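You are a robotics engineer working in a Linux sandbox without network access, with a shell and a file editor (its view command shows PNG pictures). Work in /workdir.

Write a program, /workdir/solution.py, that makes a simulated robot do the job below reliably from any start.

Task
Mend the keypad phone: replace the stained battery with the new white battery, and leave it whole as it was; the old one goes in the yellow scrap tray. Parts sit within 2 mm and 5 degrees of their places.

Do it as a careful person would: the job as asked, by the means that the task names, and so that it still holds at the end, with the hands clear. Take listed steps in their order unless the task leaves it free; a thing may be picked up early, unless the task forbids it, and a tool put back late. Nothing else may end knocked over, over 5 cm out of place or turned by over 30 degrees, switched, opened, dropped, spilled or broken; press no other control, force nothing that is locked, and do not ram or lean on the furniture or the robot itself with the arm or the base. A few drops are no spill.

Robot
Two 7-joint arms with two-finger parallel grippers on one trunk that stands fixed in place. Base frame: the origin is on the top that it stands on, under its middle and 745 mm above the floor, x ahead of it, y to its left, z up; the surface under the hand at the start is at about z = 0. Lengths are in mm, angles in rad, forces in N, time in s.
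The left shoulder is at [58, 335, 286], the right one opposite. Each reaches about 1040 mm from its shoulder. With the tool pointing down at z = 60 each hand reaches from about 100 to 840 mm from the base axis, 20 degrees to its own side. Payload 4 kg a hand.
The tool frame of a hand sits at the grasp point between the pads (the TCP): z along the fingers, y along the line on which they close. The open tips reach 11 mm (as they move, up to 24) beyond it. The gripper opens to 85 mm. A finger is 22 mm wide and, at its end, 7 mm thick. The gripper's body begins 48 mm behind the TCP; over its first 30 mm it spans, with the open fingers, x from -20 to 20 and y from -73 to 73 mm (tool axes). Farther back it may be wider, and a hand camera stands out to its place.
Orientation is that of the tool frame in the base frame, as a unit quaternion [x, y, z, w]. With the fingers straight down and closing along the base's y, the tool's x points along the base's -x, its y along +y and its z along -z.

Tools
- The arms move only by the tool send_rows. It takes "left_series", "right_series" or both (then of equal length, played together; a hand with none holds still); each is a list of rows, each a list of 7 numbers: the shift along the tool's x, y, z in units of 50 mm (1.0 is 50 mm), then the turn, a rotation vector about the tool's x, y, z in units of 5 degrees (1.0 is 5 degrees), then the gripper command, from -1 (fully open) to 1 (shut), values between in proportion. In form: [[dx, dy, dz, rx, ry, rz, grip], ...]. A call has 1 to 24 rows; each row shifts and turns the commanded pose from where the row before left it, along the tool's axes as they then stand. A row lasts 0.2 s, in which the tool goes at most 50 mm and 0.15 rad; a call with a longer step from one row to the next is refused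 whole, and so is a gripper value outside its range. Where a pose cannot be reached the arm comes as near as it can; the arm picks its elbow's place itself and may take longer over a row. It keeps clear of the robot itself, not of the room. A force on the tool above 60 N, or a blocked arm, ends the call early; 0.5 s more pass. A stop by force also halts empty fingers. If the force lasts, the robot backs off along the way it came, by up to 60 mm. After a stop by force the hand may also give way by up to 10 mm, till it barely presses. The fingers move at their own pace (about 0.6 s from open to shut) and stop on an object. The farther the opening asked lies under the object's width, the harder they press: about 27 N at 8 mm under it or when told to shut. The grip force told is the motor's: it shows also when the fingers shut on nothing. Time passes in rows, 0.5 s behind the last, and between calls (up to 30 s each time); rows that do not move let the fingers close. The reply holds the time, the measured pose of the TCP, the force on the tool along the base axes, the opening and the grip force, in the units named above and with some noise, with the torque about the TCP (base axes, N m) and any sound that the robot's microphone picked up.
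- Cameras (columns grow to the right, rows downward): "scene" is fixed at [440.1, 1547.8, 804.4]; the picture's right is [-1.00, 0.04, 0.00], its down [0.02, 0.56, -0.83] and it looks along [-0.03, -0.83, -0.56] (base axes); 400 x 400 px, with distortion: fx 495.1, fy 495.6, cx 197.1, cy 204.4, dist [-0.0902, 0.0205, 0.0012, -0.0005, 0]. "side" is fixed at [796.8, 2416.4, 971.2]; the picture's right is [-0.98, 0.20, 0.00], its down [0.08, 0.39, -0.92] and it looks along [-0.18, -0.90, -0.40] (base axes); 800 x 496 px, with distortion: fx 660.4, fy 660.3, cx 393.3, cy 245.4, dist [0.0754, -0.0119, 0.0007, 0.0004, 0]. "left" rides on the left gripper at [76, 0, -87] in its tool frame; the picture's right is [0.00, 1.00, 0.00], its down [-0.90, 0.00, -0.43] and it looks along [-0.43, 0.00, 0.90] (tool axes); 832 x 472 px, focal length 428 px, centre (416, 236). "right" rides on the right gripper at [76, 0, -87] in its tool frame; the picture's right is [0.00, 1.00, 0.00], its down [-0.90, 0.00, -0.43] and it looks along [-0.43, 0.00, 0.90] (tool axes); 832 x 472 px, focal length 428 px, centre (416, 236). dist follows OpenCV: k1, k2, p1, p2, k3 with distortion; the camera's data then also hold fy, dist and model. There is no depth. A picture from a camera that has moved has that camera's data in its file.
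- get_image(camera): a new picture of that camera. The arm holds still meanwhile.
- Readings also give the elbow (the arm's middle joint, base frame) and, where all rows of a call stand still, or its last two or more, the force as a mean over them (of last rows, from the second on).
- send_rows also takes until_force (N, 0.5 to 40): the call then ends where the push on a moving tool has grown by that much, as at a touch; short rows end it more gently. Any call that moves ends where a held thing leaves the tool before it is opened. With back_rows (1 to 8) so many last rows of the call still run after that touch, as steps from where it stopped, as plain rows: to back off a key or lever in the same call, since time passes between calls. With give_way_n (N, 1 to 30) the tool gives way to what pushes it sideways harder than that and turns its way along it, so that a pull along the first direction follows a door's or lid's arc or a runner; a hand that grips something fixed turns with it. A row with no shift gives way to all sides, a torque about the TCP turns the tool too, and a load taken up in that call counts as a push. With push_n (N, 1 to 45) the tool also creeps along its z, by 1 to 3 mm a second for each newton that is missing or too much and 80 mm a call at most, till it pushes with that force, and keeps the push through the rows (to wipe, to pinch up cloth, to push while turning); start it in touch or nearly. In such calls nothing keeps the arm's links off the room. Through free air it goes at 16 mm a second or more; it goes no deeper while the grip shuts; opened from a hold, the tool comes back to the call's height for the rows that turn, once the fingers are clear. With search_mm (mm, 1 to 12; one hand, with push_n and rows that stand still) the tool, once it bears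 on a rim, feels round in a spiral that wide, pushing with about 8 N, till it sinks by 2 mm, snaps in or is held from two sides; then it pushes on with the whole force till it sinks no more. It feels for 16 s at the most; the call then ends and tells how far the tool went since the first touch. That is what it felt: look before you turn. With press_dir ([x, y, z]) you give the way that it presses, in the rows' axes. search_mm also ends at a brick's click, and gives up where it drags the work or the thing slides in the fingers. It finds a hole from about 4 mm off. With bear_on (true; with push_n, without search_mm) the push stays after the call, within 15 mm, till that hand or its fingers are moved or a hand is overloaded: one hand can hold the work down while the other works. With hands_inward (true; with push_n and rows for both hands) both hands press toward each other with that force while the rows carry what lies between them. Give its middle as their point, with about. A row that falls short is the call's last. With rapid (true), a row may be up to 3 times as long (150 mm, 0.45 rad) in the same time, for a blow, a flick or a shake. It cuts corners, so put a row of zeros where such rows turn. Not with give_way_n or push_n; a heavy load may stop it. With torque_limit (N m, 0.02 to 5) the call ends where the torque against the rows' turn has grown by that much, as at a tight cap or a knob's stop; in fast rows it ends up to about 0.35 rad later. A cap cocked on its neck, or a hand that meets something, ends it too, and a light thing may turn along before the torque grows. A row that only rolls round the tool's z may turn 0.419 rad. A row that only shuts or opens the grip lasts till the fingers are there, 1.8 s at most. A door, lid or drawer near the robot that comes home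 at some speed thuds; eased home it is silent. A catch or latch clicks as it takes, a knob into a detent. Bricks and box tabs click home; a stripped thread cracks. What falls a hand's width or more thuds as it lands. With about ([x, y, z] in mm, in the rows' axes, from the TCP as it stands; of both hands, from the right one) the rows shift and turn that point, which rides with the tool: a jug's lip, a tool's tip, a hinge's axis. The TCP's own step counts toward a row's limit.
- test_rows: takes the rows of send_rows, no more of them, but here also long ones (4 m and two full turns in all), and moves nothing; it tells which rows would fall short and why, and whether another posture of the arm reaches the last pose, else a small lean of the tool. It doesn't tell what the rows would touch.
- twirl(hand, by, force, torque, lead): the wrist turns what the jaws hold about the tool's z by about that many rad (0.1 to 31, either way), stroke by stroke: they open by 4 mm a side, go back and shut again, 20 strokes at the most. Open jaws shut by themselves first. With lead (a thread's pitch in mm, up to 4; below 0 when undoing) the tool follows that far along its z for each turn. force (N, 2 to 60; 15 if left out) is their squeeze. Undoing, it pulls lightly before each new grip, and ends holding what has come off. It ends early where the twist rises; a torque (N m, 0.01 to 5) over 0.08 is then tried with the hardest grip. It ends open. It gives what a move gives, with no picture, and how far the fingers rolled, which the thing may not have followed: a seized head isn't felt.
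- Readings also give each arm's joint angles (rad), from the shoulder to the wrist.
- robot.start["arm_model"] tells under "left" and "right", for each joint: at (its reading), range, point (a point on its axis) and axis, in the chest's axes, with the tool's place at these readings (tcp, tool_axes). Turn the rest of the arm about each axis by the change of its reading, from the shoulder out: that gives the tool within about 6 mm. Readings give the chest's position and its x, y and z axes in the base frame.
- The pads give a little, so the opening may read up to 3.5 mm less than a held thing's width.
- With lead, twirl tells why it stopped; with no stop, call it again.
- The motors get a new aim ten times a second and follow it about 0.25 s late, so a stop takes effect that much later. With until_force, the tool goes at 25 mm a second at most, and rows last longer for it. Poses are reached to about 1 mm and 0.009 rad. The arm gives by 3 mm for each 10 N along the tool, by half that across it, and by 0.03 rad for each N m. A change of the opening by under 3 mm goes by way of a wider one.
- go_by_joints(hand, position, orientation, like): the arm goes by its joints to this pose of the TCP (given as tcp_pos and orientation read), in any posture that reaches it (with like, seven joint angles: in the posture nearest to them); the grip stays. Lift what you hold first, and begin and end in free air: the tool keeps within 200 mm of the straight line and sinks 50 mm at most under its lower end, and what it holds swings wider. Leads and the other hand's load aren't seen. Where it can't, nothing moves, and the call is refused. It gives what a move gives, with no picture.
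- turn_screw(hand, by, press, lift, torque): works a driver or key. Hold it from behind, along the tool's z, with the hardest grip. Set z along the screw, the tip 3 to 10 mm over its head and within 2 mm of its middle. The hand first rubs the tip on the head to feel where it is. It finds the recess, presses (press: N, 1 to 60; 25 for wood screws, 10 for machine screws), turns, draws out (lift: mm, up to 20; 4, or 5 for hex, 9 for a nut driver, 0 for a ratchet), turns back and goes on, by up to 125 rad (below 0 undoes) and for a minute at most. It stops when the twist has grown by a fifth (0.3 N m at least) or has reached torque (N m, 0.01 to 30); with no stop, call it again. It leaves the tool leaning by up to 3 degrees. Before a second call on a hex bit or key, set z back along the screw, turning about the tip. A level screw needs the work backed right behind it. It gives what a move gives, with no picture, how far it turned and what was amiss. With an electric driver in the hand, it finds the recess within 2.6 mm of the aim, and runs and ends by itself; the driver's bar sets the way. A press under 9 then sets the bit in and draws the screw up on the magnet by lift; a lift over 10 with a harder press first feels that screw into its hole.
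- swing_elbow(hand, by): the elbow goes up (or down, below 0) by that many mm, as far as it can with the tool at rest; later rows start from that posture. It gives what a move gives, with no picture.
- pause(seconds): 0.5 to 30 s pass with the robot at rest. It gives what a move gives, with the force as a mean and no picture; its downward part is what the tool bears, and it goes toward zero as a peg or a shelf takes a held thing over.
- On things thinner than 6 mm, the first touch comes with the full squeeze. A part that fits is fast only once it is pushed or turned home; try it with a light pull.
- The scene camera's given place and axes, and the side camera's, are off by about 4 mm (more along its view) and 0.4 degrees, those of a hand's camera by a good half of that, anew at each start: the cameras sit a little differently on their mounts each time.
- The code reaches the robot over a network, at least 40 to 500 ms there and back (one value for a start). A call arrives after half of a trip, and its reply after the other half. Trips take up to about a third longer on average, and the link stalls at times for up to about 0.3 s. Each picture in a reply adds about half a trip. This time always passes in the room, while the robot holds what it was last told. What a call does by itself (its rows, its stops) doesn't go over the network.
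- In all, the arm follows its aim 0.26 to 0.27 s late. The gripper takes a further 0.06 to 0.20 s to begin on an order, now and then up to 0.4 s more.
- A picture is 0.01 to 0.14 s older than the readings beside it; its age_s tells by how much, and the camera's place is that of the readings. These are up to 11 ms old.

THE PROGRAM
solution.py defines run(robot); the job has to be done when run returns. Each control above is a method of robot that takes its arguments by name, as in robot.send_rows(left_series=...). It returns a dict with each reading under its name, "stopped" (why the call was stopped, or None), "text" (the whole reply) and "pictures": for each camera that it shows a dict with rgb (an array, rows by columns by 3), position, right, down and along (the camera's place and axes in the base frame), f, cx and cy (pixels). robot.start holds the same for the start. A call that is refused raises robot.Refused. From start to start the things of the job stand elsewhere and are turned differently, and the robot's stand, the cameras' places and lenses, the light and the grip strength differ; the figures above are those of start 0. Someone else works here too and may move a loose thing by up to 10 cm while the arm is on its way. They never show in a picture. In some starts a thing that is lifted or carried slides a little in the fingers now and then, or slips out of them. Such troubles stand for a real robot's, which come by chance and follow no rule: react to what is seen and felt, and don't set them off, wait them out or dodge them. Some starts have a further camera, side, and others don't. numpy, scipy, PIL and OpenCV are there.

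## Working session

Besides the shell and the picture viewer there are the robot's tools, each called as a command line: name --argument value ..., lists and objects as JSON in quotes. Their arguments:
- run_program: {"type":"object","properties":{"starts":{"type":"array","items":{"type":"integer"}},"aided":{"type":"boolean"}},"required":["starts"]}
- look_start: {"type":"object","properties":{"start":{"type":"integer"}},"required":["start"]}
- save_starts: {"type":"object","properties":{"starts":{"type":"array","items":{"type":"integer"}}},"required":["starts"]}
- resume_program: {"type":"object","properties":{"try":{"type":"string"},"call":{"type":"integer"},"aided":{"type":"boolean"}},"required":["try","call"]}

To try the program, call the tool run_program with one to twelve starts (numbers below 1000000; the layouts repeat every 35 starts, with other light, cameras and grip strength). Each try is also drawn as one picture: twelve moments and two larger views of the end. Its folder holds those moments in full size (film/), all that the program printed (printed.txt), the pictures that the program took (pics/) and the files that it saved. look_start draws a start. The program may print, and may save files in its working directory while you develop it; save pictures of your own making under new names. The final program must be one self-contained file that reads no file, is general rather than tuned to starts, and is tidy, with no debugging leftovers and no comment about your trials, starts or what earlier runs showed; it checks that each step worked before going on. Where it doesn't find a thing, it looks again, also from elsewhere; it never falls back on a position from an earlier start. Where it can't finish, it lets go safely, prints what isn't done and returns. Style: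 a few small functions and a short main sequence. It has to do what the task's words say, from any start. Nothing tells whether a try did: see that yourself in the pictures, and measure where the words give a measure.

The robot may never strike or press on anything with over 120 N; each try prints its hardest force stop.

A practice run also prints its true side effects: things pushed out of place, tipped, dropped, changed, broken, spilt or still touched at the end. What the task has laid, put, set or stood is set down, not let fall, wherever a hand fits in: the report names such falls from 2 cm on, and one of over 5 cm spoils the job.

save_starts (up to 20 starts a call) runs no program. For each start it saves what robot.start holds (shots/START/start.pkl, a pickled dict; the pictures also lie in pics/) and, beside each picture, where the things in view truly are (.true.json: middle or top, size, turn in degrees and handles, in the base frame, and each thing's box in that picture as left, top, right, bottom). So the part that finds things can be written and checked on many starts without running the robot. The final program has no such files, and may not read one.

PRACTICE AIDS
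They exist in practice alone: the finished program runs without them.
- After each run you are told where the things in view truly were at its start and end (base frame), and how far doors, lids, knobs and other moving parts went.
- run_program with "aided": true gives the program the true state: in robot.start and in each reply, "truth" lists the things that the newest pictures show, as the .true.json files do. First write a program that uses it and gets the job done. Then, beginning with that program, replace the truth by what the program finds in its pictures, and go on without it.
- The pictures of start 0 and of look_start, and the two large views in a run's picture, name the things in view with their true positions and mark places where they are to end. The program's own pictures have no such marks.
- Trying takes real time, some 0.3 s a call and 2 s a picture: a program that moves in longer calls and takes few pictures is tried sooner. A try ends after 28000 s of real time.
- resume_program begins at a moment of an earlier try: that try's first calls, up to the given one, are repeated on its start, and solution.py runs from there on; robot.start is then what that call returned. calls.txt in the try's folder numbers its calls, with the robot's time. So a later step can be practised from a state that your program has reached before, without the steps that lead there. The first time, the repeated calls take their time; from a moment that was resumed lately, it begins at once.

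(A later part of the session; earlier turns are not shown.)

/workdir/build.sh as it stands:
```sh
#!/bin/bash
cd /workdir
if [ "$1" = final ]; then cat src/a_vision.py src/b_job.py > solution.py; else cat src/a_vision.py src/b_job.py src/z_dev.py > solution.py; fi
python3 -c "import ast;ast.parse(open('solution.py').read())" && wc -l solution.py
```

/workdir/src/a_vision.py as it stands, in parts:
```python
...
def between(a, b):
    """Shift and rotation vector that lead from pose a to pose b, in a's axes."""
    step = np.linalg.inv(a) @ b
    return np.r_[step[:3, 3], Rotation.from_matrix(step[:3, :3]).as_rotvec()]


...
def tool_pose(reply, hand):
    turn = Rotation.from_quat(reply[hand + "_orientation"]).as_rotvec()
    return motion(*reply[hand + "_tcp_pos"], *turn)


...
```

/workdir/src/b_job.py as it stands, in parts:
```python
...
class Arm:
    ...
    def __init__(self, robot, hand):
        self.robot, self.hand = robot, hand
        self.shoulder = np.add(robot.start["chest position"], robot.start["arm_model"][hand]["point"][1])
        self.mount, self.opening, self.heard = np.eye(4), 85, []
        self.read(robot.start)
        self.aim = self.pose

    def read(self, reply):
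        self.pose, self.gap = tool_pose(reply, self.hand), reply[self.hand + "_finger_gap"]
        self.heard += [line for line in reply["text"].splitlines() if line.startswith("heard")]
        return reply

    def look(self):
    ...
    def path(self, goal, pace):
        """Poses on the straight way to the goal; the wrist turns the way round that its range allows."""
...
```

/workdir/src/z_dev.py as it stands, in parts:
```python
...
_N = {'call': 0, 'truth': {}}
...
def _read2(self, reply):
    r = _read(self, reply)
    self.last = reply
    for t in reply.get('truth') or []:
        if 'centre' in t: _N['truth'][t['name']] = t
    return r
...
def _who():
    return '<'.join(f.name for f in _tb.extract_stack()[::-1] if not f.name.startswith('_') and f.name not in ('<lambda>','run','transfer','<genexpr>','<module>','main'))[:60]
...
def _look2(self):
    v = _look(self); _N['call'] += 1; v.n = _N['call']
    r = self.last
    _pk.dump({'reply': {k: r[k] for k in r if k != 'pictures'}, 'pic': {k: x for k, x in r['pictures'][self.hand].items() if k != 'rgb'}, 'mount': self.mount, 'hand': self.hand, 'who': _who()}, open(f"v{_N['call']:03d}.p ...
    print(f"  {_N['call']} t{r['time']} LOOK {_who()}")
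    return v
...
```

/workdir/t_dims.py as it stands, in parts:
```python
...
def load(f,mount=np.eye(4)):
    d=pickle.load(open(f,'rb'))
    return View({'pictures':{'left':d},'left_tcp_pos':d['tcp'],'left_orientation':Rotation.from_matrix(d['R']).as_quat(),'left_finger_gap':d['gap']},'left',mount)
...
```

```bash
cd /workdir && cat > t_mount.py <<'E'
import pickle, glob, os, numpy as np
exec(open('src/a_vision.py').read())
np.set_printoptions(precision=2, suppress=True, linewidth=200)
N = np.eye(4); N[:3] = np.transpose([[0,1,0],[-.9019,0,-.4319],[-.4319,0,.9019],[76,0,-87]])
for f in sorted(glob.glob('runs/00[3-9]*/*.pkl'), key=os.path.getmtime):
    p = pickle.load(open(f,'rb'))
    if 'tcp' not in p: continue
    c = np.eye(4); c[:3] = np.transpose([p[k] for k in ("right","down","along","position")])
    t = np.eye(4); t[:3,:3] = p['R']; t[:3,3]=p['tcp']
    b = between(t, c@np.linalg.inv(N))
    if abs(b[:3]).max()<20: print(f, p['tcp'], b[:3], np.degrees(b[3:]))
E
python3 t_mount.py | head -90
```

```text
runs/004_start0/leaf.pkl [524.5 450.5 300.6] [ 0.07  0.19 -0.38] [-0.21 -0.37  0.22]
runs/004_start0/leaf_a.pkl [675.5 489.2 261.3] [-0.38  0.19 -0.86] [-0.12 -0.04 -0.01]
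runs/004_start0/leaf_b.pkl [585.2 391.2 264.9] [-0.27  0.17 -0.67] [0.13 0.08 0.07]
runs/004_start0/leaf_c.pkl [500.6 297.  263.8] [ 0.12  0.43 -1.15] [-0.01  0.05  0.03]
runs/004_start0/leaf_d.pkl [477.9 316.5 182.6] [ 0.04  0.54 -0.51] [-0.09  0.   -0.07]
runs/004_start0/leaf_e.pkl [568.  414.8 183.9] [-0.18  0.42 -0.56] [-0.14  0.01  0.07]
runs/004_start0/leaf_f.pkl [654.8 512.  179.8] [-0.28 -0.04 -0.83] [-0.25 -0.06 -0.04]
runs/004_start0/ph_a.pkl [462.4 519.  109. ] [-0.75  0.08 -0.83] [ 0.14 -0.13 -0.08]
runs/004_start0/ph_b.pkl [461.6 520.8  65. ] [-0.25  0.36 -0.51] [ 0.1  -0.02  0.03]
runs/004_start0/ph_c.pkl [466.2 521.8 109.9] [-0.02  0.41 -0.66] [-0.02 -0.01 -0.19]
runs/004_start0/ph_d.pkl [461.2 520.4  64.1] [-0.05  0.11 -0.71] [-0.12  0.08  0.06]
runs/004_start0/ph_e.pkl [464.4 519.1  71.3] [ 0.21  0.47 -0.73] [ 0.02 -0.02  0.09]
runs/004_start0/wb_a.pkl [459.6 722.3  51.3] [-0.45  0.5  -0.19] [-0.    0.03  0.04]
runs/004_start0/wb_b.pkl [458.7 724.3  47.4] [-0.49 -0.02 -0.53] [0.19 0.13 0.13]
runs/005_start0/gap85.pkl [399.1 620.8  35.4] [-0.43  0.   -0.37] [0.14 0.03 0.06]
runs/005_start0/gap60.pkl [399.3 620.4  35.5] [-0.78  0.34 -0.58] [0.14 0.04 0.04]
runs/005_start0/gap46.pkl [400.9 620.7  34.4] [-0.04  0.29 -0.54] [0.02 0.   0.04]
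runs/005_start0/gap34.pkl [399.3 619.8  34.1] [-0.81 -0.07 -0.67] [0.13 0.09 0.04]
runs/005_start0/gap0.pkl [400.8 619.5  35.1] [-0.56  0.03 -0.27] [0.13 0.01 0.03]
runs/006_start0/pre.pkl [461.7 519.6  53.8] [-0.24 -0.08 -0.51] [ 0.15 -0.08 -0.05]
runs/006_start0/grip.pkl [462.4 519.2  54.7] [-0.22  0.11 -0.05] [ 0.05  0.05 -0.02]
runs/006_start0/lift.pkl [462.5 519.7  65.2] [-0.52  0.11 -0.47] [ 0.02  0.04 -0.  ]
runs/006_start0/lift2.pkl [463.7 519.8  86.3] [-0.53  0.38  0.01] [ 0.14  0.07 -0.  ]
runs/007_start0/cov.pkl [344.5 569.8  98.4] [-0.86  0.17 -0.53] [-0.05  0.08  0.05]
runs/007_start0/a.pkl [465.  520.2 100.4] [-0.65  0.19 -0.07] [ 0.24  0.   -0.06]
runs/007_start0/b.pkl [457.3 511.6  60.1] [-0.21 -0.   -0.61] [0.19 0.08 0.04]
runs/007_start0/c.pkl [456.7 512.4  60.4] [ 0.13  0.55 -0.66] [-0.16  0.01 -0.02]
runs/007_start0/d.pkl [463.2 505.9  62.1] [-0.05  0.5  -0.66] [ 0.   -0.12  0.01]
runs/007_start0/e.pkl [477.6 532.5  59.5] [-0.43  0.32 -0.27] [ 0.25 -0.02  0.04]
runs/007_start0/f.pkl [463.  519.2  61.6] [-0.34  0.22 -0.14] [ 0.03  0.08 -0.03]
runs/007_start0/g.pkl [455.9 514.   52.8] [-0.62  0.2  -0.45] [0.03 0.02 0.04]
runs/007_start0/h.pkl [456.4 513.8  54.4] [-0.73 -0.02 -0.53] [ 0.13 -0.02  0.05]
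runs/007_start0/i.pkl [456.7 515.   61. ] [-0.78 -0.05 -0.5 ] [ 0.12 -0.01  0.03]
runs/007_start0/j.pkl [457.5 513.  102.7] [-0.44 -0.29 -0.62] [0.08 0.09 0.05]
runs/007_start0/k.pkl [323.9 396.5 100.4] [-1.26  0.49 -0.28] [0.08 0.11 0.  ]
runs/007_start0/l.pkl [326.4 398.  100.4] [-0.42  0.06 -0.11] [-0.05  0.05  0.03]
runs/007_start0/a2.pkl [463.1 521.8  98.4] [-0.07  0.32 -0.48] [ 0.14 -0.12  0.05]
runs/007_start0/b2.pkl [457.1 514.2  56.6] [-0.58  0.02 -0.17] [0.06 0.03 0.04]
runs/007_start0/c2.pkl [458.7 515.7  60.6] [ 0.04  0.59 -0.32] [-0.16  0.03 -0.01]
runs/007_start0/d2.pkl [463.2 506.6  61.6] [-0.32  0.41 -0.74] [-0.1  -0.02  0.09]
runs/007_start0/e2.pkl [477.9 534.7  59.7] [-0.11  0.04 -0.48] [ 0.26 -0.01  0.14]
runs/007_start0/f2.pkl [462.8 519.4  61.4] [-0.56  0.24 -0.23] [ 0.18 -0.01 -0.06]
runs/008_start0/w0.pkl [460.5 721.8  37.4] [-0.68  0.16 -0.12] [ 0.16  0.1  -0.03]
runs/008_start0/w1.pkl [460.  721.7  37. ] [-0.94 -0.28 -0.62] [ 0.06  0.03 -0.03]
runs/008_start0/w2.pkl [454.6 512.1  87.9] [-0.74  0.28 -0.07] [ 0.09  0.09 -0.01]
runs/008_start0/w3.pkl [455.  513.8  93.8] [-0.8   0.38 -0.19] [0.02 0.1  0.08]
runs/008_start0/c0.pkl [344.7 569.1  19.3] [-0.9   0.54 -0.32] [ 0.13 -0.    0.04]
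runs/008_start0/c1.pkl [352.4 563.   24.1] [-0.42  0.02 -0.41] [0.14 0.09 0.07]
runs/008_start0/c2.pkl [469.2 513.7  81. ] [-0.75  0.5  -0.7 ] [ 0.15 -0.   -0.05]
runs/008_start0/c3.pkl [465.9 516.7  94.2] [-0.18  0.02  0.19] [ 0.06  0.18 -0.06]
runs/009_start0/tmp.pkl [330.7 636.3  38.7] [-0.4   0.36 -0.46] [0.08 0.02 0.02]
runs/009_start0/c0.pkl [330.5 636.6  20.1] [-0.42  0.1  -0.48] [ 0.08 -0.    0.01]
runs/009_start0/c1.pkl [330.3 637.   21.8] [-0.43  0.2  -0.43] [ 0.1  -0.   -0.02]
runs/009_start0/c2.pkl [462.2 517.3  73.3] [-0.4   0.27 -0.24] [ 0.17 -0.01  0.01]
runs/009_start0/ins_3_0.pkl [463.5 520.4  58.2] [-0.63  0.22 -0.33] [ 0.19 -0.04  0.01]
runs/009_start0/ins_2_0.pkl [462.4 520.2  55.2] [-0.3   0.17 -0.64] [0.05 0.12 0.02]
runs/009_start0/ins_1_0.pkl [462.7 519.6  52.8] [-0.4   0.22 -0.55] [0.04 0.09 0.01]
runs/009_start0/ins_-3_0.pkl [461.1 516.5  57.9] [-0.46  0.32 -0.35] [0.12 0.01 0.02]
runs/009_start0/ins_-2_0.pkl [460.5 516.8  57.8] [-0.42  0.25 -0.42] [ 0.09  0.03 -0.  ]
runs/009_start0/ins_-1_0.pkl [461.1 518.3  57.5] [-0.64  0.45 -0.58] [ 0.11 -0.01  0.03]
runs/009_start0/ins_0_3.pkl [460.3 520.3  57.5] [-0.66  0.26 -0.38] [0.08 0.17 0.06]
runs/009_start0/ins_0_-3.pkl [463.7 516.3  58.1] [-0.46  0.15 -0.33] [ 0.13 -0.01 -0.02]
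runs/009_start0/ins_0_2.pkl [460.7 520.   56.9] [-0.57  0.17 -0.33] [0.12 0.03 0.02]
runs/009_start0/ins_0_-2.pkl [463.4 518.   56.8] [-0.32  0.49 -0.38] [ 0.12 -0.05 -0.  ]
runs/009_start0/ins_0_1.pkl [462.4 519.6  53. ] [-0.77  0.02 -0.37] [0.18 0.01 0.01]
runs/009_start0/ins_0_-1.pkl [462.3 518.7  55.5] [-0.76  0.31 -0.31] [ 0.01  0.04 -0.01]
runs/009_start0/ins_0_0.pkl [462.4 519.   53.8] [-0.65  0.05 -0.81] [0.12 0.01 0.  ]
runs/009_start0/c3.pkl [461.3 519.3 100.5] [-0.46  0.34 -0.16] [-0.01  0.1  -0.03]
```

```bash
cd /workdir && python3 - <<'E'
s = open('src/b_job.py').read()
s = s.replace('''        self.mount, self.opening, self.heard = np.eye(4), 85, []
''','''        self.mount, self.opening, self.heard, self.readings = np.eye(4), 85, [], {}
''')
s = s.replace('''        self.pose, self.gap = tool_pose(reply, self.hand), reply[self.hand + "_finger_gap"]
        self.heard += [line for line in reply["text"].splitlines() if line.startswith("heard")]
        return reply
''','''        self.readings.update(reply)
        self.pose, self.gap = tool_pose(self.readings, self.hand), self.readings[self.hand + "_finger_gap"]
        self.heard += [line for line in reply["text"].splitlines() if line.startswith("heard")]
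        return self.readings
''')
open('src/b_job.py','w').write(s)
s = open('src/z_dev.py').read()
s = s.replace("    self.last = reply\n", "    self.last = r\n")
s = s.replace('''print(f"  {_N['call']} t{r['time']} LOOK {_who()}")''','''print(f"  {_N['call']} t{r['time']} LOOK {_who()}", r['text'][:200] if _N['call'] < 6 else '')''')
open('src/z_dev.py','w').write(s)
E
./build.sh
```

```text
704 solution.py
```

run_program --starts '[0]' --aided true

```text
start 0: the program ran to its end; ended at 609 s after 441 calls; force stops 0; side effects: none; picture: runs/011_start0/film.png
truly, at the start (base frame, mm): white battery middle [460.0, 722.0, 16.0], turned -108.0 degrees; keypad phone middle [463.0, 520.0, 30.0], turned -135.0 degrees; red battery cover middle [463.0, 520.0, 35.0], turned -135.0 degrees; yellow scrap tray top [325.0, 396.0, 4.0], turned -135.0 degrees; iron phone holder middle [463.0, 520.0, 15.0], turned -135.0 degrees; battery rest middle [460.0, 722.0, 7.0], turned -108.0 degrees; scrap tray middle [325.0, 396.0, 14.0], turned -135.0 degrees; battery leaflet middle [657.0, 329.0, 133.0], turned -132.0 degrees
truly, at the end (base frame, mm): white battery middle [444.0, 512.0, 37.0], turned 45.0 degrees; keypad phone middle [463.0, 520.0, 30.0], turned -135.0 degrees; red battery cover middle [352.0, 576.0, 4.0], turned -135.0 degrees; stained battery middle [326.0, 396.0, 7.0], turned -135.0 degrees; yellow scrap tray top [325.0, 396.0, 4.0], turned -135.0 degrees; iron phone holder middle [463.0, 520.0, 15.0], turned -135.0 degrees; scrap tray middle [325.0, 396.0, 14.0], turned -135.0 degrees; battery rest middle [460.0, 722.0, 7.0], turned -108.0 degrees; battery leaflet middle [657.0, 329.0, 133.0], turned -132.0 degrees
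    INHAND white battery [ 0.66 -0.13 21.42 -0.06 -6.15  0.41] was [ 0.42  0.02 21.37 -0.08 -6.05  0.31]
     FIT holder [426] free3 match 1.00 [463.12 519.92  13.71   0.     0.    44.96] TRUE [463.0, 520.0, 15.0] -135.0 0
  427 t592.7 move<feel<insert<fit_new n2 [ 455.3   512.     68.3  -179.6    -6.14   45.61] f [0.0, -0.2, -0.6] gap 34.0 j7 0.288 
  428 t593.9 move<feel<insert<fit_new n2 [ 453.5   511.7    65.4  -179.93   -5.75   45.58] f [0.3, 0.4, -0.1] gap 34.0 j7 0.302 
  429 t595.1 move<feel<insert<fit_new n10 [454.4  511.4   65.3  179.97  -5.7   45.59] f [1.2, -0.1, -0.3] gap 22.1 j7 0.3 ['stopped in row 3 (left hand): the held thing left the tool; the commanded pose is now the measured one']
  430 t596.7 move<insert<fit_new n4 [454.4  511.8   71.3  179.97  -5.7   45.59] f [0.3, -0.7, -0.3] gap 22.1 j7 0.29 
  431 t596.7 LOOK insert<fit_new 
  432 t596.7 LOOK is_seated<fit_new 
     FIT holder [432] free3 match 1.00 [463.07 519.82  13.71   0.     0.    44.97] TRUE [463.0, 520.0, 15.0] -135.0 0
     FIT white battery [432] free4 match 0.73 [462.57 517.35  54.38   0.     0.    45.04] TRUE [444.0, 512.0, 37.0] 45.0 7
     FIT white battery [432] free6 match 0.43 [466.04 523.72  70.79  11.26 -15.26  46.22] TRUE [444.0, 512.0, 37.0] 45.0 7
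     SEATED white battery False [456.27 513.1   37.42   0.     0.    44.99]
  433 t599.3 open_to n1 [454.4  511.6   71.1  179.97  -5.7   45.59] f [-1.0, 0.4, 0.2] gap 84.7 j7 0.29 
  434 t600.4 move<travel<find<find_again n2 [454.4  511.   131.   179.97  -5.7   45.59] f [1.0, 1.0, -0.1] gap 84.7 j7 0.173 
  435 t601.6 move<travel<find<find_again n2 [454.5  511.8  132.2  179.93 -20.35  45.69] f [-0.1, -0.1, -0.5] gap 84.7 j7 0.298 
  436 t601.6 LOOK find<find_again 
  437 t603.4 move<travel<find<find_again n3 [451.9  509.7  200.1  179.84 -20.31  45.6 ] f [1.2, -0.1, 0.4] gap 84.7 j7 0.099 
  438 t604.5 move<travel<find<find_again n1 [ 451.8   510.1   199.8  -180.    -20.23   45.53] f [1.1, 0.4, 0.6] gap 84.7 j7 0.099 
  439 t604.5 LOOK find<find_again 
     FIT white battery [436, 439] free4 match 0.98 [449.49 517.3   39.27   0.     0.    44.75] TRUE [444.0, 512.0, 37.0] 45.0 7
stopped: could not put the white battery in its place; not done: fit the white battery, snap the cover on
  440 t607.5 move<withdraw n1 [ 451.8   510.    199.9  -180.    -20.23   45.53] f [0.4, -0.3, 0.2] gap 84.7 j7 0.099 
  441 t608.5 open_to<withdraw n1 [ 451.8   510.1   199.9  -180.    -20.23   45.53] f [-1.3, -0.3, 0.2] gap 84.7 j7 0.099
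```

View /workdir/runs/011_start0/film.png

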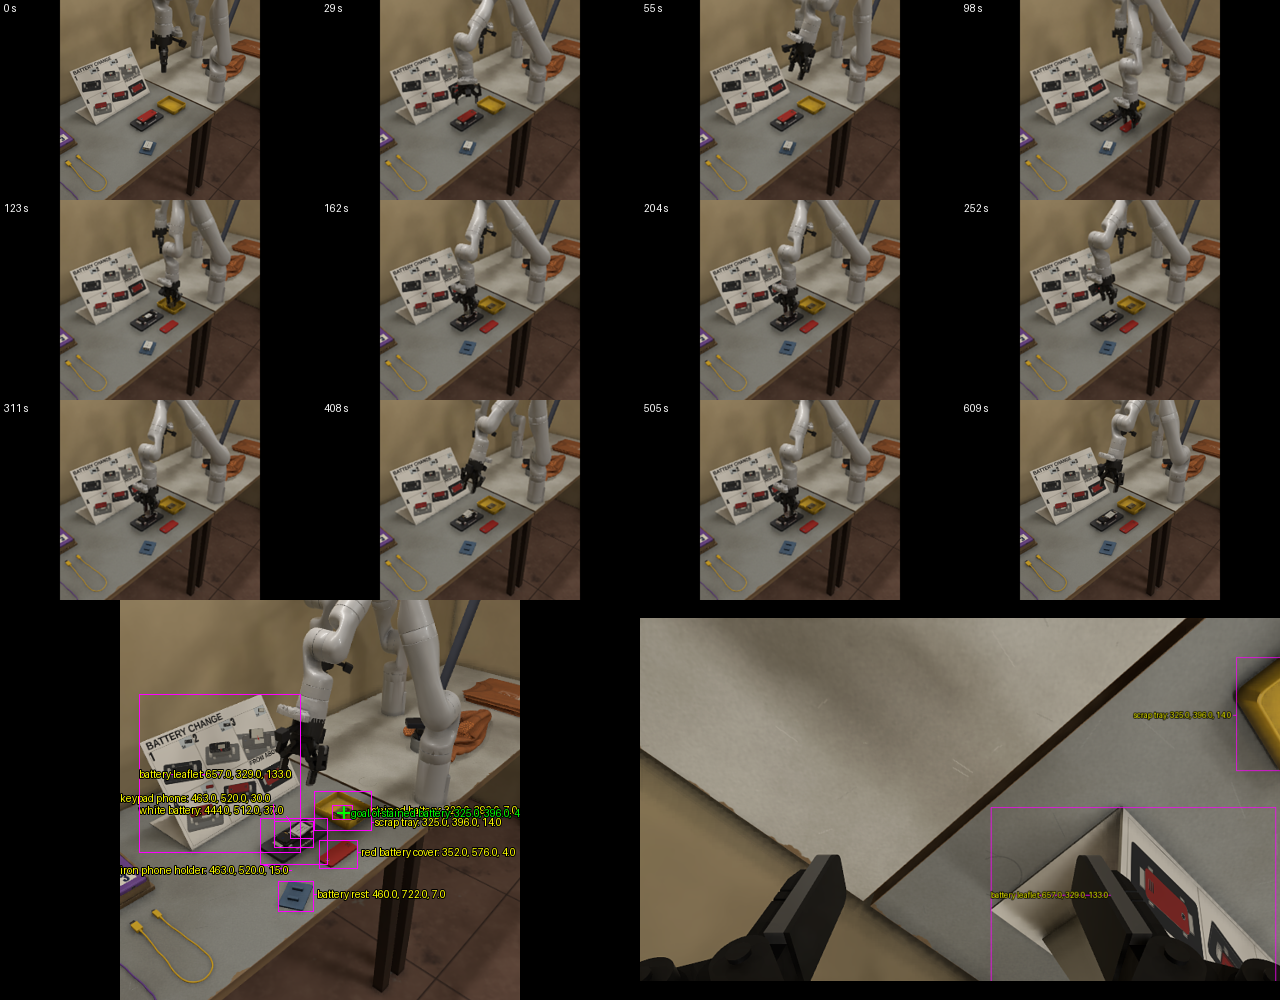

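```bash
cd /workdir && wc -l runs/011_start0/printed.txt && cut -c1-230 runs/011_start0/printed.txt | head -190
```

```text
665 runs/011_start0/printed.txt
  1 t9.7 move<survey n1 [383.6 571.6 343.4 180.    0.  180. ] f [0.1, 0.3, -0.2] gap 85.1 j7 -2.4 
  2 t14.9 move<travel<find<survey n22 [408.6  496.   344.6  179.92 -20.16  24.9 ] f [0.2, 0.3, 0.2] gap 85.1 j7 0.005 
  3 t15.8 move<travel<find<survey n1 [409.1  496.   320.   179.97 -20.04  24.75] f [-0.8, 0.2, 0.0] gap 85.1 j7 0.009 
  4 t15.8 LOOK find<survey taken
  5 t17.8 move<travel<find<survey n3 [499.5  536.5  320.5  179.97 -20.04  24.75] f [-0.7, 0.7, 0.0] gap 85.1 j7 0.063 
  6 t17.8 LOOK find<survey 
     FIT cover [4, 6] free4 match 1.00 [462.65 521.58  39.11   0.     0.    45.12] TRUE [463.0, 520.0, 35.0] -135.0 0
     FIT cover [4, 6] free4 match 1.00 [462.65 521.58  39.11   0.     0.    45.12] TRUE [463.0, 520.0, 35.0] -135.0 0
     FIT cover [4, 6] free4 match 0.82 [ 462.62  521.57   39.05    0.      0.   -134.87] TRUE [463.0, 520.0, 35.0] -135.0 0
     FIT cover [4, 6] free4 match 1.00 [462.64 521.58  39.11   0.     0.    45.12] TRUE [463.0, 520.0, 35.0] -135.0 0
  7 t21.9 move<travel<survey n3 [462.8  520.8  321.   179.91 -23.22  45.4 ] f [-0.1, -0.2, -0.3] gap 85.1 j7 -0.541 
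  8 t23.8 move<travel<survey n5 [ 464.1   520.7   160.   -179.9   -23.17   45.26] f [0.4, -1.0, 0.5] gap 85.1 j7 -0.604 
  9 t23.8 LOOK survey 
  10 t27.0 move<travel<survey n10 [462.5  521.6  159.4  179.99  -0.16  96.81] f [0.8, 0.6, -0.1] gap 85.1 j7 -1.019 
  11 t28.3 move<travel<survey n2 [ 461.7   522.4   123.4  -179.84   -0.01   96.65] f [0.9, -0.8, 0.2] gap 85.1 j7 -0.986 
  12 t28.3 LOOK survey 
  13 t32.2 move<travel<survey n13 [ 462.3   520.6   124.7  -179.76   -0.1    -6.54] f [-0.3, -0.1, -0.4] gap 85.1 j7 0.497 
  14 t32.2 LOOK survey 
  15 t35.2 move<travel<survey n9 [462.2  522.   123.5  179.95  14.21  45.27] f [0.8, -0.2, -0.5] gap 85.1 j7 -0.183 
  16 t36.2 move<travel<survey n1 [ 461.7   522.3   109.3  -179.95   14.17   45.17] f [-0.3, 0.1, 0.9] gap 85.1 j7 -0.175 
  17 t36.2 LOOK survey 
  18 t38.1 move<travel<survey n3 [ 462.5   521.6   109.3  -179.92   -5.75   45.32] f [0.0, -0.6, -0.2] gap 85.1 j7 -0.272 
  19 t39.1 move<travel<survey n1 [ 462.4   520.4    98.9  -179.91   -5.75   45.22] f [0.9, -0.7, 0.2] gap 85.1 j7 -0.271 
  20 t39.1 LOOK survey 
     CAL [ 1.67  0.4   0.26  0.07 -0.03  0.07] [array([463.35, 520.08,  38.82,   0.  ,   0.  ,  45.01]), array([463.43, 520.08,  13.71,   0.  ,   0.  ,  44.99])]
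     FIT cover [9, 12, 14, 17, 20] free3 match 1.00 [463.35 520.08  38.82   0.     0.    45.01] TRUE [463.0, 520.0, 35.0] -135.0 0
  21 t42.1 move<travel<survey n7 [ 462.8   521.4   319.3  -179.92   -5.75   45.32] f [-0.8, 0.4, 0.1] gap 85.1 j7 -0.318 
  22 t43.3 move<travel<survey n2 [ 513.2   567.4   321.2  -179.97  -19.84   44.89] f [-0.7, 0.3, -0.1] gap 85.1 j7 -0.358 
  23 t43.3 LOOK survey 
  24 t45.1 move<travel<survey n3 [463.2  519.3  319.8  179.9  -20.15  44.92] f [-0.4, 0.3, -0.4] gap 85.1 j7 -0.49 
  25 t45.1 LOOK survey 
  26 t47.0 move<travel<survey n3 [393.   448.9  322.1  179.85 -20.25  44.93] f [0.5, -0.5, 0.1] gap 85.1 j7 -0.733 
  27 t47.0 LOOK survey 
     SPOT [351.72 575.25   7.71   0.     0.    44.99] [-40. 118.]
  28 t49.7 move<travel<find<sight<survey n3 [410.   494.7  320.3  179.87 -20.02  24.65] f [-0.2, 0.0, 0.7] gap 85.1 j7 -0.019 
  29 t49.7 LOOK find<sight<survey 
  30 t51.6 move<travel<find<sight<survey n3 [499.6  538.6  321.5  179.99 -19.93  24.74] f [-0.1, 0.6, -0.2] gap 85.1 j7 0.192 
  31 t51.6 LOOK find<sight<survey 
  32 t54.7 move<travel<find<sight<survey n3 [418.   597.1  319.3  179.84 -20.13  24.66] f [-0.4, 0.0, 0.0] gap 85.1 j7 0.445 
  33 t54.7 LOOK find<sight<survey 
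  34 t58.6 move<travel<find<sight<survey n6 [492.1  435.9  320.6  179.84 -20.13  24.66] f [-0.6, 0.5, 0.2] gap 85.1 j7 -0.223 
  35 t58.6 LOOK find<sight<survey 
  36 t62.1 move<travel<find<sight<survey n7 [281.2  534.   322.4  179.82 -20.24  24.66] f [-0.1, 0.9, -0.2] gap 85.1 j7 0.079 
  37 t62.1 LOOK find<sight<survey 
     FIT tray [35, 37] free4 match 0.98 [325.86 396.51  28.05   0.     0.    45.03] TRUE [325.0, 396.0, 14.0] -135.0 0
     FIT white battery [23, 25] free4 match 1.00 [ 458.41  715.9    18.46    0.      0.   -107.9 ] TRUE [460.0, 722.0, 16.0] -108.0 0
done: find the phone and the parts
  38 t77.2 open_to<pick n1 [281.9  534.2  322.4  179.84 -20.13  24.66] f [0.0, -0.4, 0.2] gap 60.3 j7 0.077 
  39 t79.3 move<travel<close_in<pick n6 [ 465.5   519.    323.4  -179.79   -0.09   45.13] f [-0.7, -0.6, 0.1] gap 60.3 j7 -0.126 
  40 t81.5 move<travel<close_in<pick n7 [ 462.8   520.6   105.7  -179.89   -0.04   45.13] f [-0.5, -0.7, -0.8] gap 60.3 j7 0.065 
  41 t81.5 LOOK close_in<pick 
     FIT cover [41] free4 match 1.00 [463.25 519.85  38.85   0.     0.    45.01] TRUE [463.0, 520.0, 35.0] -135.0 0
  42 t84.4 move<feel<close_in<pick n8 [ 462.8   520.9    69.6  -179.94   -0.15   45.13] f [0.7, -0.3, -0.2] gap 60.3 j7 0.119 
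  43 t84.4 LOOK close_in<pick 
     FIT cover [41, 43] free4 match 1.00 [463.29 519.88  38.95   0.     0.    45.02] TRUE [463.0, 520.0, 35.0] -135.0 0
  44 t87.0 move<feel<close_in<pick n6 [464.   519.8   54.   179.83   0.19  45.13] f [0.2, -0.9, 0.0] gap 60.3 j7 0.14 
  45 t88.7 move<feel<settle<close_in<pick n1 [463.1  519.7   54.5  179.83   0.19  45.03] f [-0.5, -0.6, -0.7] gap 60.3 j7 0.141 
  46 t88.7 LOOK close_in<pick 
     FIT cover [46] free4 match 1.00 [463.1  520.06  38.84   0.     0.    45.  ] TRUE [463.0, 520.0, 35.0] -135.0 0
  47 t90.5 open_to<pick n1 [ 463.    519.5    54.6  -179.94   -0.15   45.03] f [-0.7, -0.3, -0.3] gap 46.1 j7 0.134 
  48 t92.1 move<feel<pick n4 [ 463.9   519.8    62.6  -179.94   -0.15   45.03] f [-0.8, 0.4, 0.2] gap 46.1 j7 0.122 ['heard: pop']
  49 t93.2 move<pick n1 [ 464.7   519.7    71.   -179.94   -0.15   45.03] f [0.0, -0.5, -1.4] gap 46.1 j7 0.112 
  50 t95.4 move<travel<bring<lay_cover_aside n7 [ 351.1   575.5    70.1  -179.98   -0.26   45.03] f [-0.6, -0.1, 0.3] gap 46.1 j7 0.398 
  51 t98.0 move<feel<set_down<lay_cover_aside n9 [ 350.4   574.3    28.9  -179.94   -0.15   45.03] f [0.9, -0.3, -0.7] gap 46.1 j7 0.464 
  52 t100.2 move<feel<set_down<lay_cover_aside n10 [ 351.5   575.6    23.3  -179.94   -0.15   45.03] f [-0.7, 0.4, -0.1] gap 46.1 j7 0.471 ['stopped in row 7 (left hand): the force on the tool changed by as much as was asked; the 
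  53 t101.4 open_to<let_go<set_down<lay_cover_aside n1 [ 351.5   575.6    23.2  -179.94   -0.15   45.03] f [-0.1, 0.8, 0.0] gap 58.1 j7 0.473 
  54 t102.8 move<let_go<set_down<lay_cover_aside n3 [ 351.9   574.9    63.1  -179.88   -0.3    45.03] f [0.4, -0.2, -0.4] gap 58.5 j7 0.401 
  55 t102.8 LOOK lay_cover_aside 
     FIT cover [55] free4 match 1.00 [351.72 575.85   7.58   0.     0.    45.03] TRUE [352.0, 576.0, 4.0] -135.0 0
done: take the cover off
  56 t104.6 open_to<pick n1 [ 351.7   575.     62.7  -179.94   -0.15   45.03] f [-0.4, 0.6, -0.1] gap 48.1 j7 0.4 
  57 t105.8 move<travel<close_in<pick n2 [ 351.5   576.4   105.8  -179.88   -0.3    45.03] f [-0.6, 0.6, 0.1] gap 48.2 j7 0.328 
  58 t107.4 move<travel<close_in<pick n4 [ 457.6   514.3   104.5  -179.58   -0.18   45.03] f [-0.4, 0.6, -0.2] gap 48.2 j7 0.037 
  59 t107.4 LOOK close_in<pick 
     FIT stained battery [59] free4 match 0.76 [456.47 513.37  37.96   0.     0.    45.03] TRUE [457.0, 513.0, 34.0] -135.0 0
     FIT stained battery [59] free6 match 0.98 [456.79 513.69  38.67   0.06  -2.    44.97] TRUE [457.0, 513.0, 34.0] -135.0 0
     FIT stained battery [59] free4 match 0.76 [456.46 513.36  37.94   0.     0.    45.03] TRUE [457.0, 513.0, 34.0] -135.0 0
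  60 t110.3 move<feel<close_in<pick n8 [ 456.1   512.7    70.8  -179.83   -0.19   45.03] f [0.1, 0.4, 0.6] gap 47.9 j7 0.075 
  61 t110.3 LOOK close_in<pick 
     FIT stained battery [59, 61] free4 match 0.76 [456.4  513.18  37.66   0.     0.    44.99] TRUE [457.0, 513.0, 34.0] -135.0 0
     FIT stained battery [59, 61] free6 match 0.95 [456.75 513.59  38.49  -0.47  -1.88  45.17] TRUE [457.0, 513.0, 34.0] -135.0 0
     FIT stained battery [59, 61] free4 match 0.76 [456.4  513.18  37.66   0.     0.    44.98] TRUE [457.0, 513.0, 34.0] -135.0 0
  62 t112.8 move<feel<close_in<pick n6 [457.3  513.1   55.7  179.89   0.04  45.03] f [-0.3, 0.4, 0.3] gap 48.4 j7 0.113 
  63 t112.8 LOOK close_in<pick 
     FIT stained battery [63] free4 match 0.71 [455.81 513.13  37.07   0.     0.    45.28] TRUE [457.0, 513.0, 34.0] -135.0 0
     FIT stained battery [63] free6 match 0.93 [456.05 513.41  37.37  -0.54  -1.31  45.39] TRUE [457.0, 513.0, 34.0] -135.0 0
     FIT stained battery [63] free4 match 0.71 [455.81 513.13  37.06   0.     0.    45.29] TRUE [457.0, 513.0, 34.0] -135.0 0
  64 t114.8 open_to<pick n1 [457.1  513.    55.9  179.89   0.04  45.03] f [-0.2, 0.5, 0.2] gap 34.0 j7 0.113 
  65 t116.3 move<feel<pick n4 [458.   513.9   63.   179.89   0.04  45.03] f [-0.3, -0.7, 0.0] gap 34.0 j7 0.105 
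  66 t117.4 move<pick n1 [457.1  513.    71.5  179.89   0.04  45.03] f [-0.4, 0.0, -0.3] gap 34.0 j7 0.093 
  67 t120.0 move<travel<bring<over_tray<scrap_old n9 [328.   396.    72.   179.89   0.04  45.03] f [-0.4, 0.2, -0.7] gap 34.0 j7 0.0 
  68 t120.0 LOOK over_tray<scrap_old 
     FIT tray [68] free3 match 1.00 [325.59 396.19  28.05   0.     0.    45.04] TRUE [325.0, 396.0, 14.0] -135.0 0
  69 t123.0 move<feel<set_down<scrap_old n9 [326.   396.4   35.5  179.89   0.04  45.03] f [0.1, -0.4, -0.4] gap 34.0 j7 0.127 
  70 t125.1 move<feel<set_down<scrap_old n10 [325.9  395.6   29.1  179.89   0.04  45.03] f [-1.2, 0.3, 0.6] gap 34.0 j7 0.143 ['stopped in row 7 (left hand): the force on the tool changed by as much as was asked; the commanded pos
  71 t126.5 open_to<let_go<set_down<scrap_old n1 [325.9  395.6   29.   179.89   0.04  45.03] f [-0.2, 0.3, 0.1] gap 46.0 j7 0.143 
  72 t128.0 move<let_go<set_down<scrap_old n3 [325.2  395.3   70.1  179.79   0.09  45.03] f [0.4, -0.7, 0.3] gap 46.0 j7 0.01 
  73 t129.3 open_to<scrap_old n1 [325.2  395.3   69.7  179.89   0.04  45.03] f [-0.1, -0.5, 1.5] gap 85.0 j7 0.009 
  74 t130.3 move<travel<scrap_old n1 [327.1  396.9  101.3  179.74  -0.02  45.03] f [0.9, 0.0, 0.0] gap 85.0 j7 -0.106 
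  75 t131.6 move<travel<scrap_old n2 [ 326.5   397.3   100.4  -179.93  -11.22   45.03] f [0.0, -0.1, -0.2] gap 85.0 j7 -0.297 
  76 t131.6 LOOK scrap_old 
  77 t133.2 move<travel<scrap_old n2 [326.7  397.8  150.4  179.97 -11.17  45.04] f [-0.3, -0.4, 0.2] gap 85.0 j7 -0.611 
  78 t134.2 move<travel<scrap_old n1 [ 326.8   398.    150.1  -179.77  -11.15   45.01] f [0.7, -0.2, 1.6] gap 85.0 j7 -0.613 
  79 t134.2 LOOK scrap_old 
     FIT battery in the tray [76, 79] free4 match 0.93 [326.2  395.71   9.63   0.     0.    45.2 ] TRUE [326.0, 396.0, 7.0] -135.0 0
     FIT tray [76, 79] free4 match 1.00 [325.4  396.31  27.9    0.     0.    44.99] TRUE [325.0, 396.0, 14.0] -135.0 0
done: put the stained battery in the tray
  80 t136.5 open_to<pick n1 [ 326.8   397.9   150.1  -179.77  -11.15   45.01] f [0.6, -0.4, -0.6] gap 48.3 j7 -0.613 
  81 t141.9 move<travel<close_in<pick n21 [ 459.    716.    150.8  -179.81   -0.14 -107.82] f [-0.6, -0.2, 0.5] gap 48.3 j7 2.62 
  82 t143.1 move<travel<close_in<pick n2 [ 459.8   716.     86.8  -179.88   -0.23 -107.82] f [0.5, 0.2, -0.8] gap 48.3 j7 2.628 
  83 t143.1 LOOK close_in<pick 
     FIT white battery [83] free4 match 1.00 [ 458.66  716.35   18.58    0.      0.   -107.85] TRUE [460.0, 722.0, 16.0] -108.0 0
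  84 t145.9 move<feel<close_in<pick n8 [ 459.7   717.     50.3  -179.88   -0.23 -107.82] f [-0.2, 0.0, -0.2] gap 48.3 j7 2.625 
  85 t145.9 LOOK close_in<pick 
     FIT white battery [83, 85] free4 match 0.79 [ 458.55  716.09   18.77    0.      0.   -107.91] TRUE [460.0, 722.0, 16.0] -108.0 0
     FIT white battery [83, 85] free6 match 1.00 [ 458.52  715.99   18.9    -0.11   -0.87 -107.92] TRUE [460.0, 722.0, 16.0] -108.0 0
     FIT white battery [83, 85] free4 match 0.81 [ 458.55  716.09   18.77    0.      0.   -107.91] TRUE [460.0, 722.0, 16.0] -108.0 0
  86 t148.4 move<feel<close_in<pick n6 [ 457.7   715.6    37.3  -179.88   -0.23 -107.82] f [-0.3, 0.0, 0.2] gap 48.3 j7 2.623 
  87 t149.4 move<feel<settle<close_in<pick n1 [ 457.7   715.8    37.    179.95    0.32 -107.82] f [0.2, -0.5, -0.1] gap 48.3 j7 2.616 
  88 t150.4 move<feel<settle<close_in<pick n1 [ 459.5   716.     37.1   179.95    0.32 -107.82] f [0.3, 0.6, 0.0] gap 48.3 j7 2.615 
  89 t151.4 move<feel<settle<close_in<pick n1 [ 459.7   716.2    37.   -179.88   -0.23 -107.98] f [-0.6, 0.4, -0.8] gap 48.3 j7 2.621 
  90 t152.4 move<feel<settle<close_in<pick n1 [ 458.6   716.7    37.2  -179.91   -0.07 -107.98] f [1.2, 0.7, 0.9] gap 48.3 j7 2.623 
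  91 t152.4 LOOK close_in<pick 
     FIT white battery [91] free4 match 0.98 [ 458.61  716.51   18.36    0.      0.   -107.71] TRUE [460.0, 722.0, 16.0] -108.0 0
  92 t154.1 open_to<pick n1 [ 458.4   716.9    36.4  -179.88   -0.23 -107.98] f [-1.0, -0.1, 0.3] gap 34.0 j7 2.623 
  93 t155.7 move<feel<pick n4 [ 458.9   716.7    44.   -179.88   -0.23 -107.98] f [0.5, 0.4, 0.7] gap 34.0 j7 2.621 
  94 t157.1 move<pick n3 [ 458.6   716.2    72.2  -179.88   -0.23 -107.98] f [-1.2, -0.3, -0.7] gap 34.0 j7 2.62 
  95 t162.0 move<travel<bring<insert<fit_new n20 [ 454.2   513.3    71.4  -179.64   -0.02   44.67] f [0.0, 0.1, -0.2] gap 34.0 j7 0.223 
  96 t162.0 LOOK insert<fit_new 
     FIT white battery [96] free5 match 0.93 [456.65 516.63  54.93   0.23   3.04  44.44] TRUE [450.0, 509.0, 51.0] 45.0 0
     INHAND white battery [ 4.07 -0.55 16.47 -0.14 -3.06  0.25] was [ 0.65 -0.35 17.64 -0.12 -0.23 -0.07]
     FIT holder [96] free3 match 0.89 [464.08 521.09  13.71   0.     0.    44.98] TRUE [463.0, 520.0, 15.0] -135.0 0
  97 t164.1 move<feel<insert<fit_new n4 [ 453.9   511.7    64.5  -179.79   -3.07   45.17] f [0.7, 0.3, 0.2] gap 34.0 j7 0.241 
  98 t165.6 move<feel<insert<fit_new n2 [ 454.    510.9    61.5  -179.64   -3.01   45.17] f [0.8, -0.4, 0.4] gap 34.0 j7 0.244 ['stopped in row 2 (left hand): the force on the tool changed by as much as was asked; the commanded po
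  99 t167.2 move<insert<fit_new n4 [ 453.5   510.4    67.6  -179.68   -3.11   45.17] f [0.6, -0.3, -0.2] gap 34.0 j7 0.234 
  100 t167.2 LOOK insert<fit_new 
     FIT white battery [100] free5 match 0.96 [457.07 513.97  51.21   0.2   -0.13  44.92] TRUE [450.0, 507.0, 46.0] 45.0 3
     INHAND white battery [ 4.16  0.11 16.64 -0.14 -2.98  0.26] was [ 4.07 -0.55 16.47 -0.14 -3.06  0.25]
     FIT holder [100] free3 match 1.00 [463.28 519.89  13.71   0.     0.    44.98] TRUE [463.0, 520.0, 15.0] -135.0 0
  101 t168.9 move<feel<insert<fit_new n2 [ 452.9   508.1    63.1  -179.64   -3.01   45.17] f [0.3, 0.1, 0.3] gap 34.0 j7 0.237 
  102 t170.1 move<feel<insert<fit_new n2 [ 452.9   509.3    61.6  -179.64   -3.01   45.17] f [-0.5, 0.1, 0.4] gap 34.0 j7 0.241 
  103 t171.6 move<feel<insert<fit_new n10 [ 452.6   509.7    61.6  -179.64   -3.01   45.17] f [-0.2, -0.4, 0.5] gap 34.0 j7 0.241 ['stopped in row 4 (left hand): the force on the tool changed by as much as was asked; the commanded
  104 t173.1 move<insert<fit_new n3 [ 453.4   510.6    67.8  -179.68   -3.11   45.17] f [-1.1, 0.3, -0.5] gap 34.0 j7 0.232 
  105 t173.1 LOOK insert<fit_new 
     FIT white battery [105] free5 match 0.85 [460.66 518.03  52.4    0.21  15.56  44.99] TRUE [450.0, 507.0, 47.0] 45.0 3
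     FIT white battery [105] free5 match 0.92 [456.58 513.85  51.48   0.21  -0.09  44.92] TRUE [450.0, 507.0, 47.0] 45.0 3
     INHAND white battery [ 3.65  0.05 16.55 -0.12 -3.02  0.27] was [ 4.16  0.11 16.64 -0.14 -2.98  0.26]
     FIT holder [105] free3 match 1.00 [463.31 519.96  13.71   0.     0.    44.99] TRUE [463.0, 520.0, 15.0] -135.0 0
  106 t174.8 move<feel<insert<fit_new n2 [453.6  509.3   63.   179.58  -3.06  45.7 ] f [-0.1, 0.2, -0.3] gap 34.0 j7 0.244 
  107 t176.2 move<feel<insert<fit_new n2 [452.1  509.3   61.5  179.77  -2.64  45.44] f [0.6, 1.4, 0.7] gap 34.0 j7 0.248 ['stopped in row 2 (left hand): the force on the tool changed by as much as was asked; the commanded pose now
  108 t177.8 move<insert<fit_new n4 [453.5  510.4   67.6  179.83  -2.79  45.44] f [0.7, -0.2, -0.3] gap 34.0 j7 0.237 
  109 t177.8 LOOK insert<fit_new 
     FIT white battery [109] free5 match 0.92 [456.96 513.92  51.33  -0.28   0.17  44.95] TRUE [450.0, 507.0, 47.0] 45.0 3
     INHAND white battery [ 4.14 -0.06 16.49 -0.14 -2.95  0.48] was [ 3.65  0.05 16.55 -0.12 -3.02  0.27]
     FIT holder [109] free3 match 1.00 [463.37 519.99  13.71   0.     0.    44.98] TRUE [463.0, 520.0, 15.0] -135.0 0
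  110 t179.5 move<feel<insert<fit_new n2 [ 453.5   510.7    63.6  -179.94   -3.13   45.43] f [-0.1, 0.2, -0.5] gap 34.0 j7 0.237 
  111 t180.8 move<feel<insert<fit_new n2 [ 454.1   510.5    61.6  -179.94   -3.13   45.43] f [-0.4, 0.3, 0.0] gap 34.0 j7 0.239 
  112 t182.2 move<feel<insert<fit_new n10 [ 453.8   510.3    61.6  -179.79   -3.07   45.43] f [-0.3, -0.1, 0.0] gap 34.0 j7 0.237 ['stopped in row 3 (left hand): the force on the tool changed by as much as was asked; the commanded
  113 t183.5 move<insert<fit_new n3 [ 453.9   511.6    68.2  -179.94   -3.13   45.43] f [0.4, 0.0, -0.7] gap 34.0 j7 0.229 
  114 t183.5 LOOK insert<fit_new 
     FIT white battery [114] free5 match 0.92 [457.13 514.75  51.89  -0.05  -0.19  45.31] TRUE [450.0, 508.0, 47.0] 45.0 3
     INHAND white battery [ 3.61  0.11 16.54 -0.11 -2.94  0.13] was [ 4.14 -0.06 16.49 -0.14 -2.95  0.48]
     FIT holder [114] free3 match 1.00 [463.15 519.71  13.71   0.     0.    44.99] TRUE [463.0, 520.0, 15.0] -135.0 0
  115 t185.2 move<feel<insert<fit_new n2 [ 452.5   508.9    65.1  -179.94   -3.13   45.43] f [0.3, 0.1, 0.8] gap 34.0 j7 0.232 
  116 t186.7 move<feel<insert<fit_new n3 [ 453.1   508.8    62.   -179.54   -2.79   44.91] f [-0.2, -0.8, -0.3] gap 34.0 j7 0.232 
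  117 t188.1 move<feel<insert<fit_new n10 [ 453.6   509.7    61.2  -179.54   -2.79   44.91] f [-0.5, 0.5, 0.2] gap 34.0 j7 0.234 ['stopped in row 3 (left hand): the force on the tool changed by as much as was asked; the commanded 
  118 t189.7 move<insert<fit_new n4 [ 453.8   509.7    67.3  -179.54   -2.79   44.91] f [0.5, 0.9, -0.4] gap 34.0 j7 0.223 
  119 t189.7 LOOK insert<fit_new 
     FIT white battery [119] free5 match 0.92 [456.96 513.01  50.92   0.35   0.17  44.76] TRUE [450.0, 506.0, 46.0] 45.0 3
     INHAND white battery [ 3.77  0.02 16.58 -0.12 -2.96  0.17] was [ 3.61  0.11 16.54 -0.11 -2.94  0.13]
     FIT holder [119] free3 match 1.00 [463.26 519.85  13.71   0.     0.    44.96] TRUE [463.0, 520.0, 15.0] -135.0 0
  120 t191.4 move<feel<insert<fit_new n2 [ 453.7   510.2    63.7  -179.94   -3.13   45.28] f [1.2, -0.7, -0.5] gap 34.0 j7 0.232 
  121 t192.7 move<feel<insert<fit_new n2 [ 452.9   510.4    61.4  -179.94   -3.13   45.28] f [0.0, -0.5, 1.1] gap 34.0 j7 0.236 
  122 t194.0 move<feel<insert<fit_new n10 [ 452.8   510.3    61.4  -179.75   -2.96   45.28] f [-0.2, 0.0, 1.6] gap 34.0 j7 0.236 ['stopped in row 3 (left hand): the force on the tool changed by as much as was asked; the commanded 
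  123 t195.6 move<insert<fit_new n4 [ 451.5   510.1    66.9  -179.94   -3.13   45.28] f [-0.7, 0.0, -0.2] gap 34.0 j7 0.229 
  124 t195.6 LOOK insert<fit_new 
     FIT white battery [124] free5 match 0.92 [454.7  513.55  50.92  -0.05  -0.06  44.99] TRUE [448.0, 507.0, 46.0] 45.0 3
     INHAND white battery [ 3.83 -0.14 16.21 -0.12 -3.07  0.29] was [ 3.77  0.02 16.58 -0.12 -2.96  0.17]
     FIT holder [124] free3 match 1.00 [463.06 519.76  13.71   0.     0.    44.95] TRUE [463.0, 520.0, 15.0] -135.0 0
  125 t197.2 move<feel<insert<fit_new n2 [ 453.8   508.2    62.6  -179.94   -3.13   45.28] f [-0.1, -0.1, 0.0] gap 34.0 j7 0.229 
  126 t198.5 move<feel<insert<fit_new n2 [453.1  509.3   61.6  179.68  -2.85  45.44] f [0.0, -0.1, 0.0] gap 34.0 j7 0.241 
  127 t199.7 move<feel<insert<fit_new n10 [453.2  509.1   61.4  179.88  -2.68  45.29] f [-0.4, -0.4, 0.0] gap 34.0 j7 0.239 ['stopped in row 2 (left hand): the force on the tool changed by as much as was asked; the commanded pose 
  128 t201.3 move<insert<fit_new n4 [453.1  509.    67.8  179.68  -2.85  45.29] f [-0.2, -0.1, -0.1] gap 34.0 j7 0.229 
  129 t201.3 LOOK insert<fit_new 
     FIT white battery [129] free5 match 0.92 [456.18 512.51  51.32  -0.43   0.21  44.89] TRUE [450.0, 505.0, 47.0] 45.0 3
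     INHAND white battery [ 3.84 -0.37 16.69 -0.13 -3.06  0.38] was [ 3.83 -0.14 16.21 -0.12 -3.07  0.29]
     FIT holder [129] free3 match 1.00 [463.11 519.93  13.71   0.     0.    44.96] TRUE [463.0, 520.0, 15.0] -135.0 0
  130 t202.9 move<feel<insert<fit_new n2 [ 452.7   511.3    63.2  -179.94   -3.13   45.28] f [0.0, -0.1, 0.2] gap 34.0 j7 0.234 
  131 t204.1 move<feel<insert<fit_new n2 [ 455.5   510.9    61.8  -179.94   -3.13   45.28] f [0.5, -0.1, 0.2] gap 34.0 j7 0.23 
  132 t205.4 move<feel<insert<fit_new n10 [ 455.9   511.     61.4  -179.94   -3.13   45.28] f [0.7, 0.0, 0.0] gap 34.0 j7 0.229 ['stopped in row 3 (left hand): the force on the tool changed by as much as was asked; the commanded p
```

```bash
cd /workdir && ls runs/011_start0/pics | head -20; cat mont.py; python3 -c "
from mont import mont
import glob
f=sorted(glob.glob('runs/011_start0/pics/*_left.png'))
print(len(f), f[:30])
"
```

```text
000_left.json
000_left.png
000_right.json
000_right.png
000_scene.json
000_scene.png
000_side.json
000_side.png
006_left.json
006_left.png
008_left.json
008_left.png
012_left.json
012_left.png
016_left.json
016_left.png
018_left.json
018_left.png
022_left.json
022_left.png
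import sys
from PIL import Image
def mont(files,out,cols=2,rot=0,scale=1,crop=None):
    ims=[Image.open(f).convert('RGB') for f in files]
    if crop: ims=[i.crop(crop) for i in ims]
    if rot: ims=[i.rotate(rot,expand=True) for i in ims]
    if scale!=1: ims=[i.resize((int(i.width*scale),int(i.height*scale)),Image.LANCZOS) for i in ims]
    w=max(i.width for i in ims);h=max(i.height for i in ims)
    M=Image.new('RGB',(w*cols,h*((len(ims)+cols-1)//cols)))
    for k,i in enumerate(ims): M.paste(i,(k%cols*w,k//cols*h))
    M.save(out)
111 ['runs/011_start0/pics/000_left.png', 'runs/011_start0/pics/006_left.png', 'runs/011_start0/pics/008_left.png', 'runs/011_start0/pics/012_left.png', 'runs/011_start0/pics/016_left.png', 'runs/011_start0/pics/018_left.png', 'runs/011_start0/pics/022_left.png', 'runs/011_start0/pics/025_left.png', 'runs/011_start0/pics/029_left.png', 'runs/011_start0/pics/031_left.png', 'runs/011_start0/pics/033_left.png', 'runs/011_start0/pics/036_left.png', 'runs/011_start0/pics/038_left.png', 'runs/011_start0/pics/041_left.png', 'runs/011_start0/pics/043_left.png', 'runs/011_start0/pics/046_left.png', 'runs/011_start0/pics/051_left.png', 'runs/011_start0/pics/054_left.png', 'runs/011_start0/pics/057_left.png', 'runs/011_start0/pics/068_left.png', 'runs/011_start0/pics/073_left.png', 'runs/011_start0/pics/076_left.png', 'runs/011_start0/pics/078_left.png', 'runs/011_start0/pics/084_left.png', 'runs/011_start0/pics/094_left.png', 'runs/011_start0/pics/097_left.png', 'runs/011_start0/pics/102_left.png', 'runs/011_start0/pics/104_left.png', 'runs/011_start0/pics/111_left.png', 'runs/011_start0/pics/117_left.png']
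```

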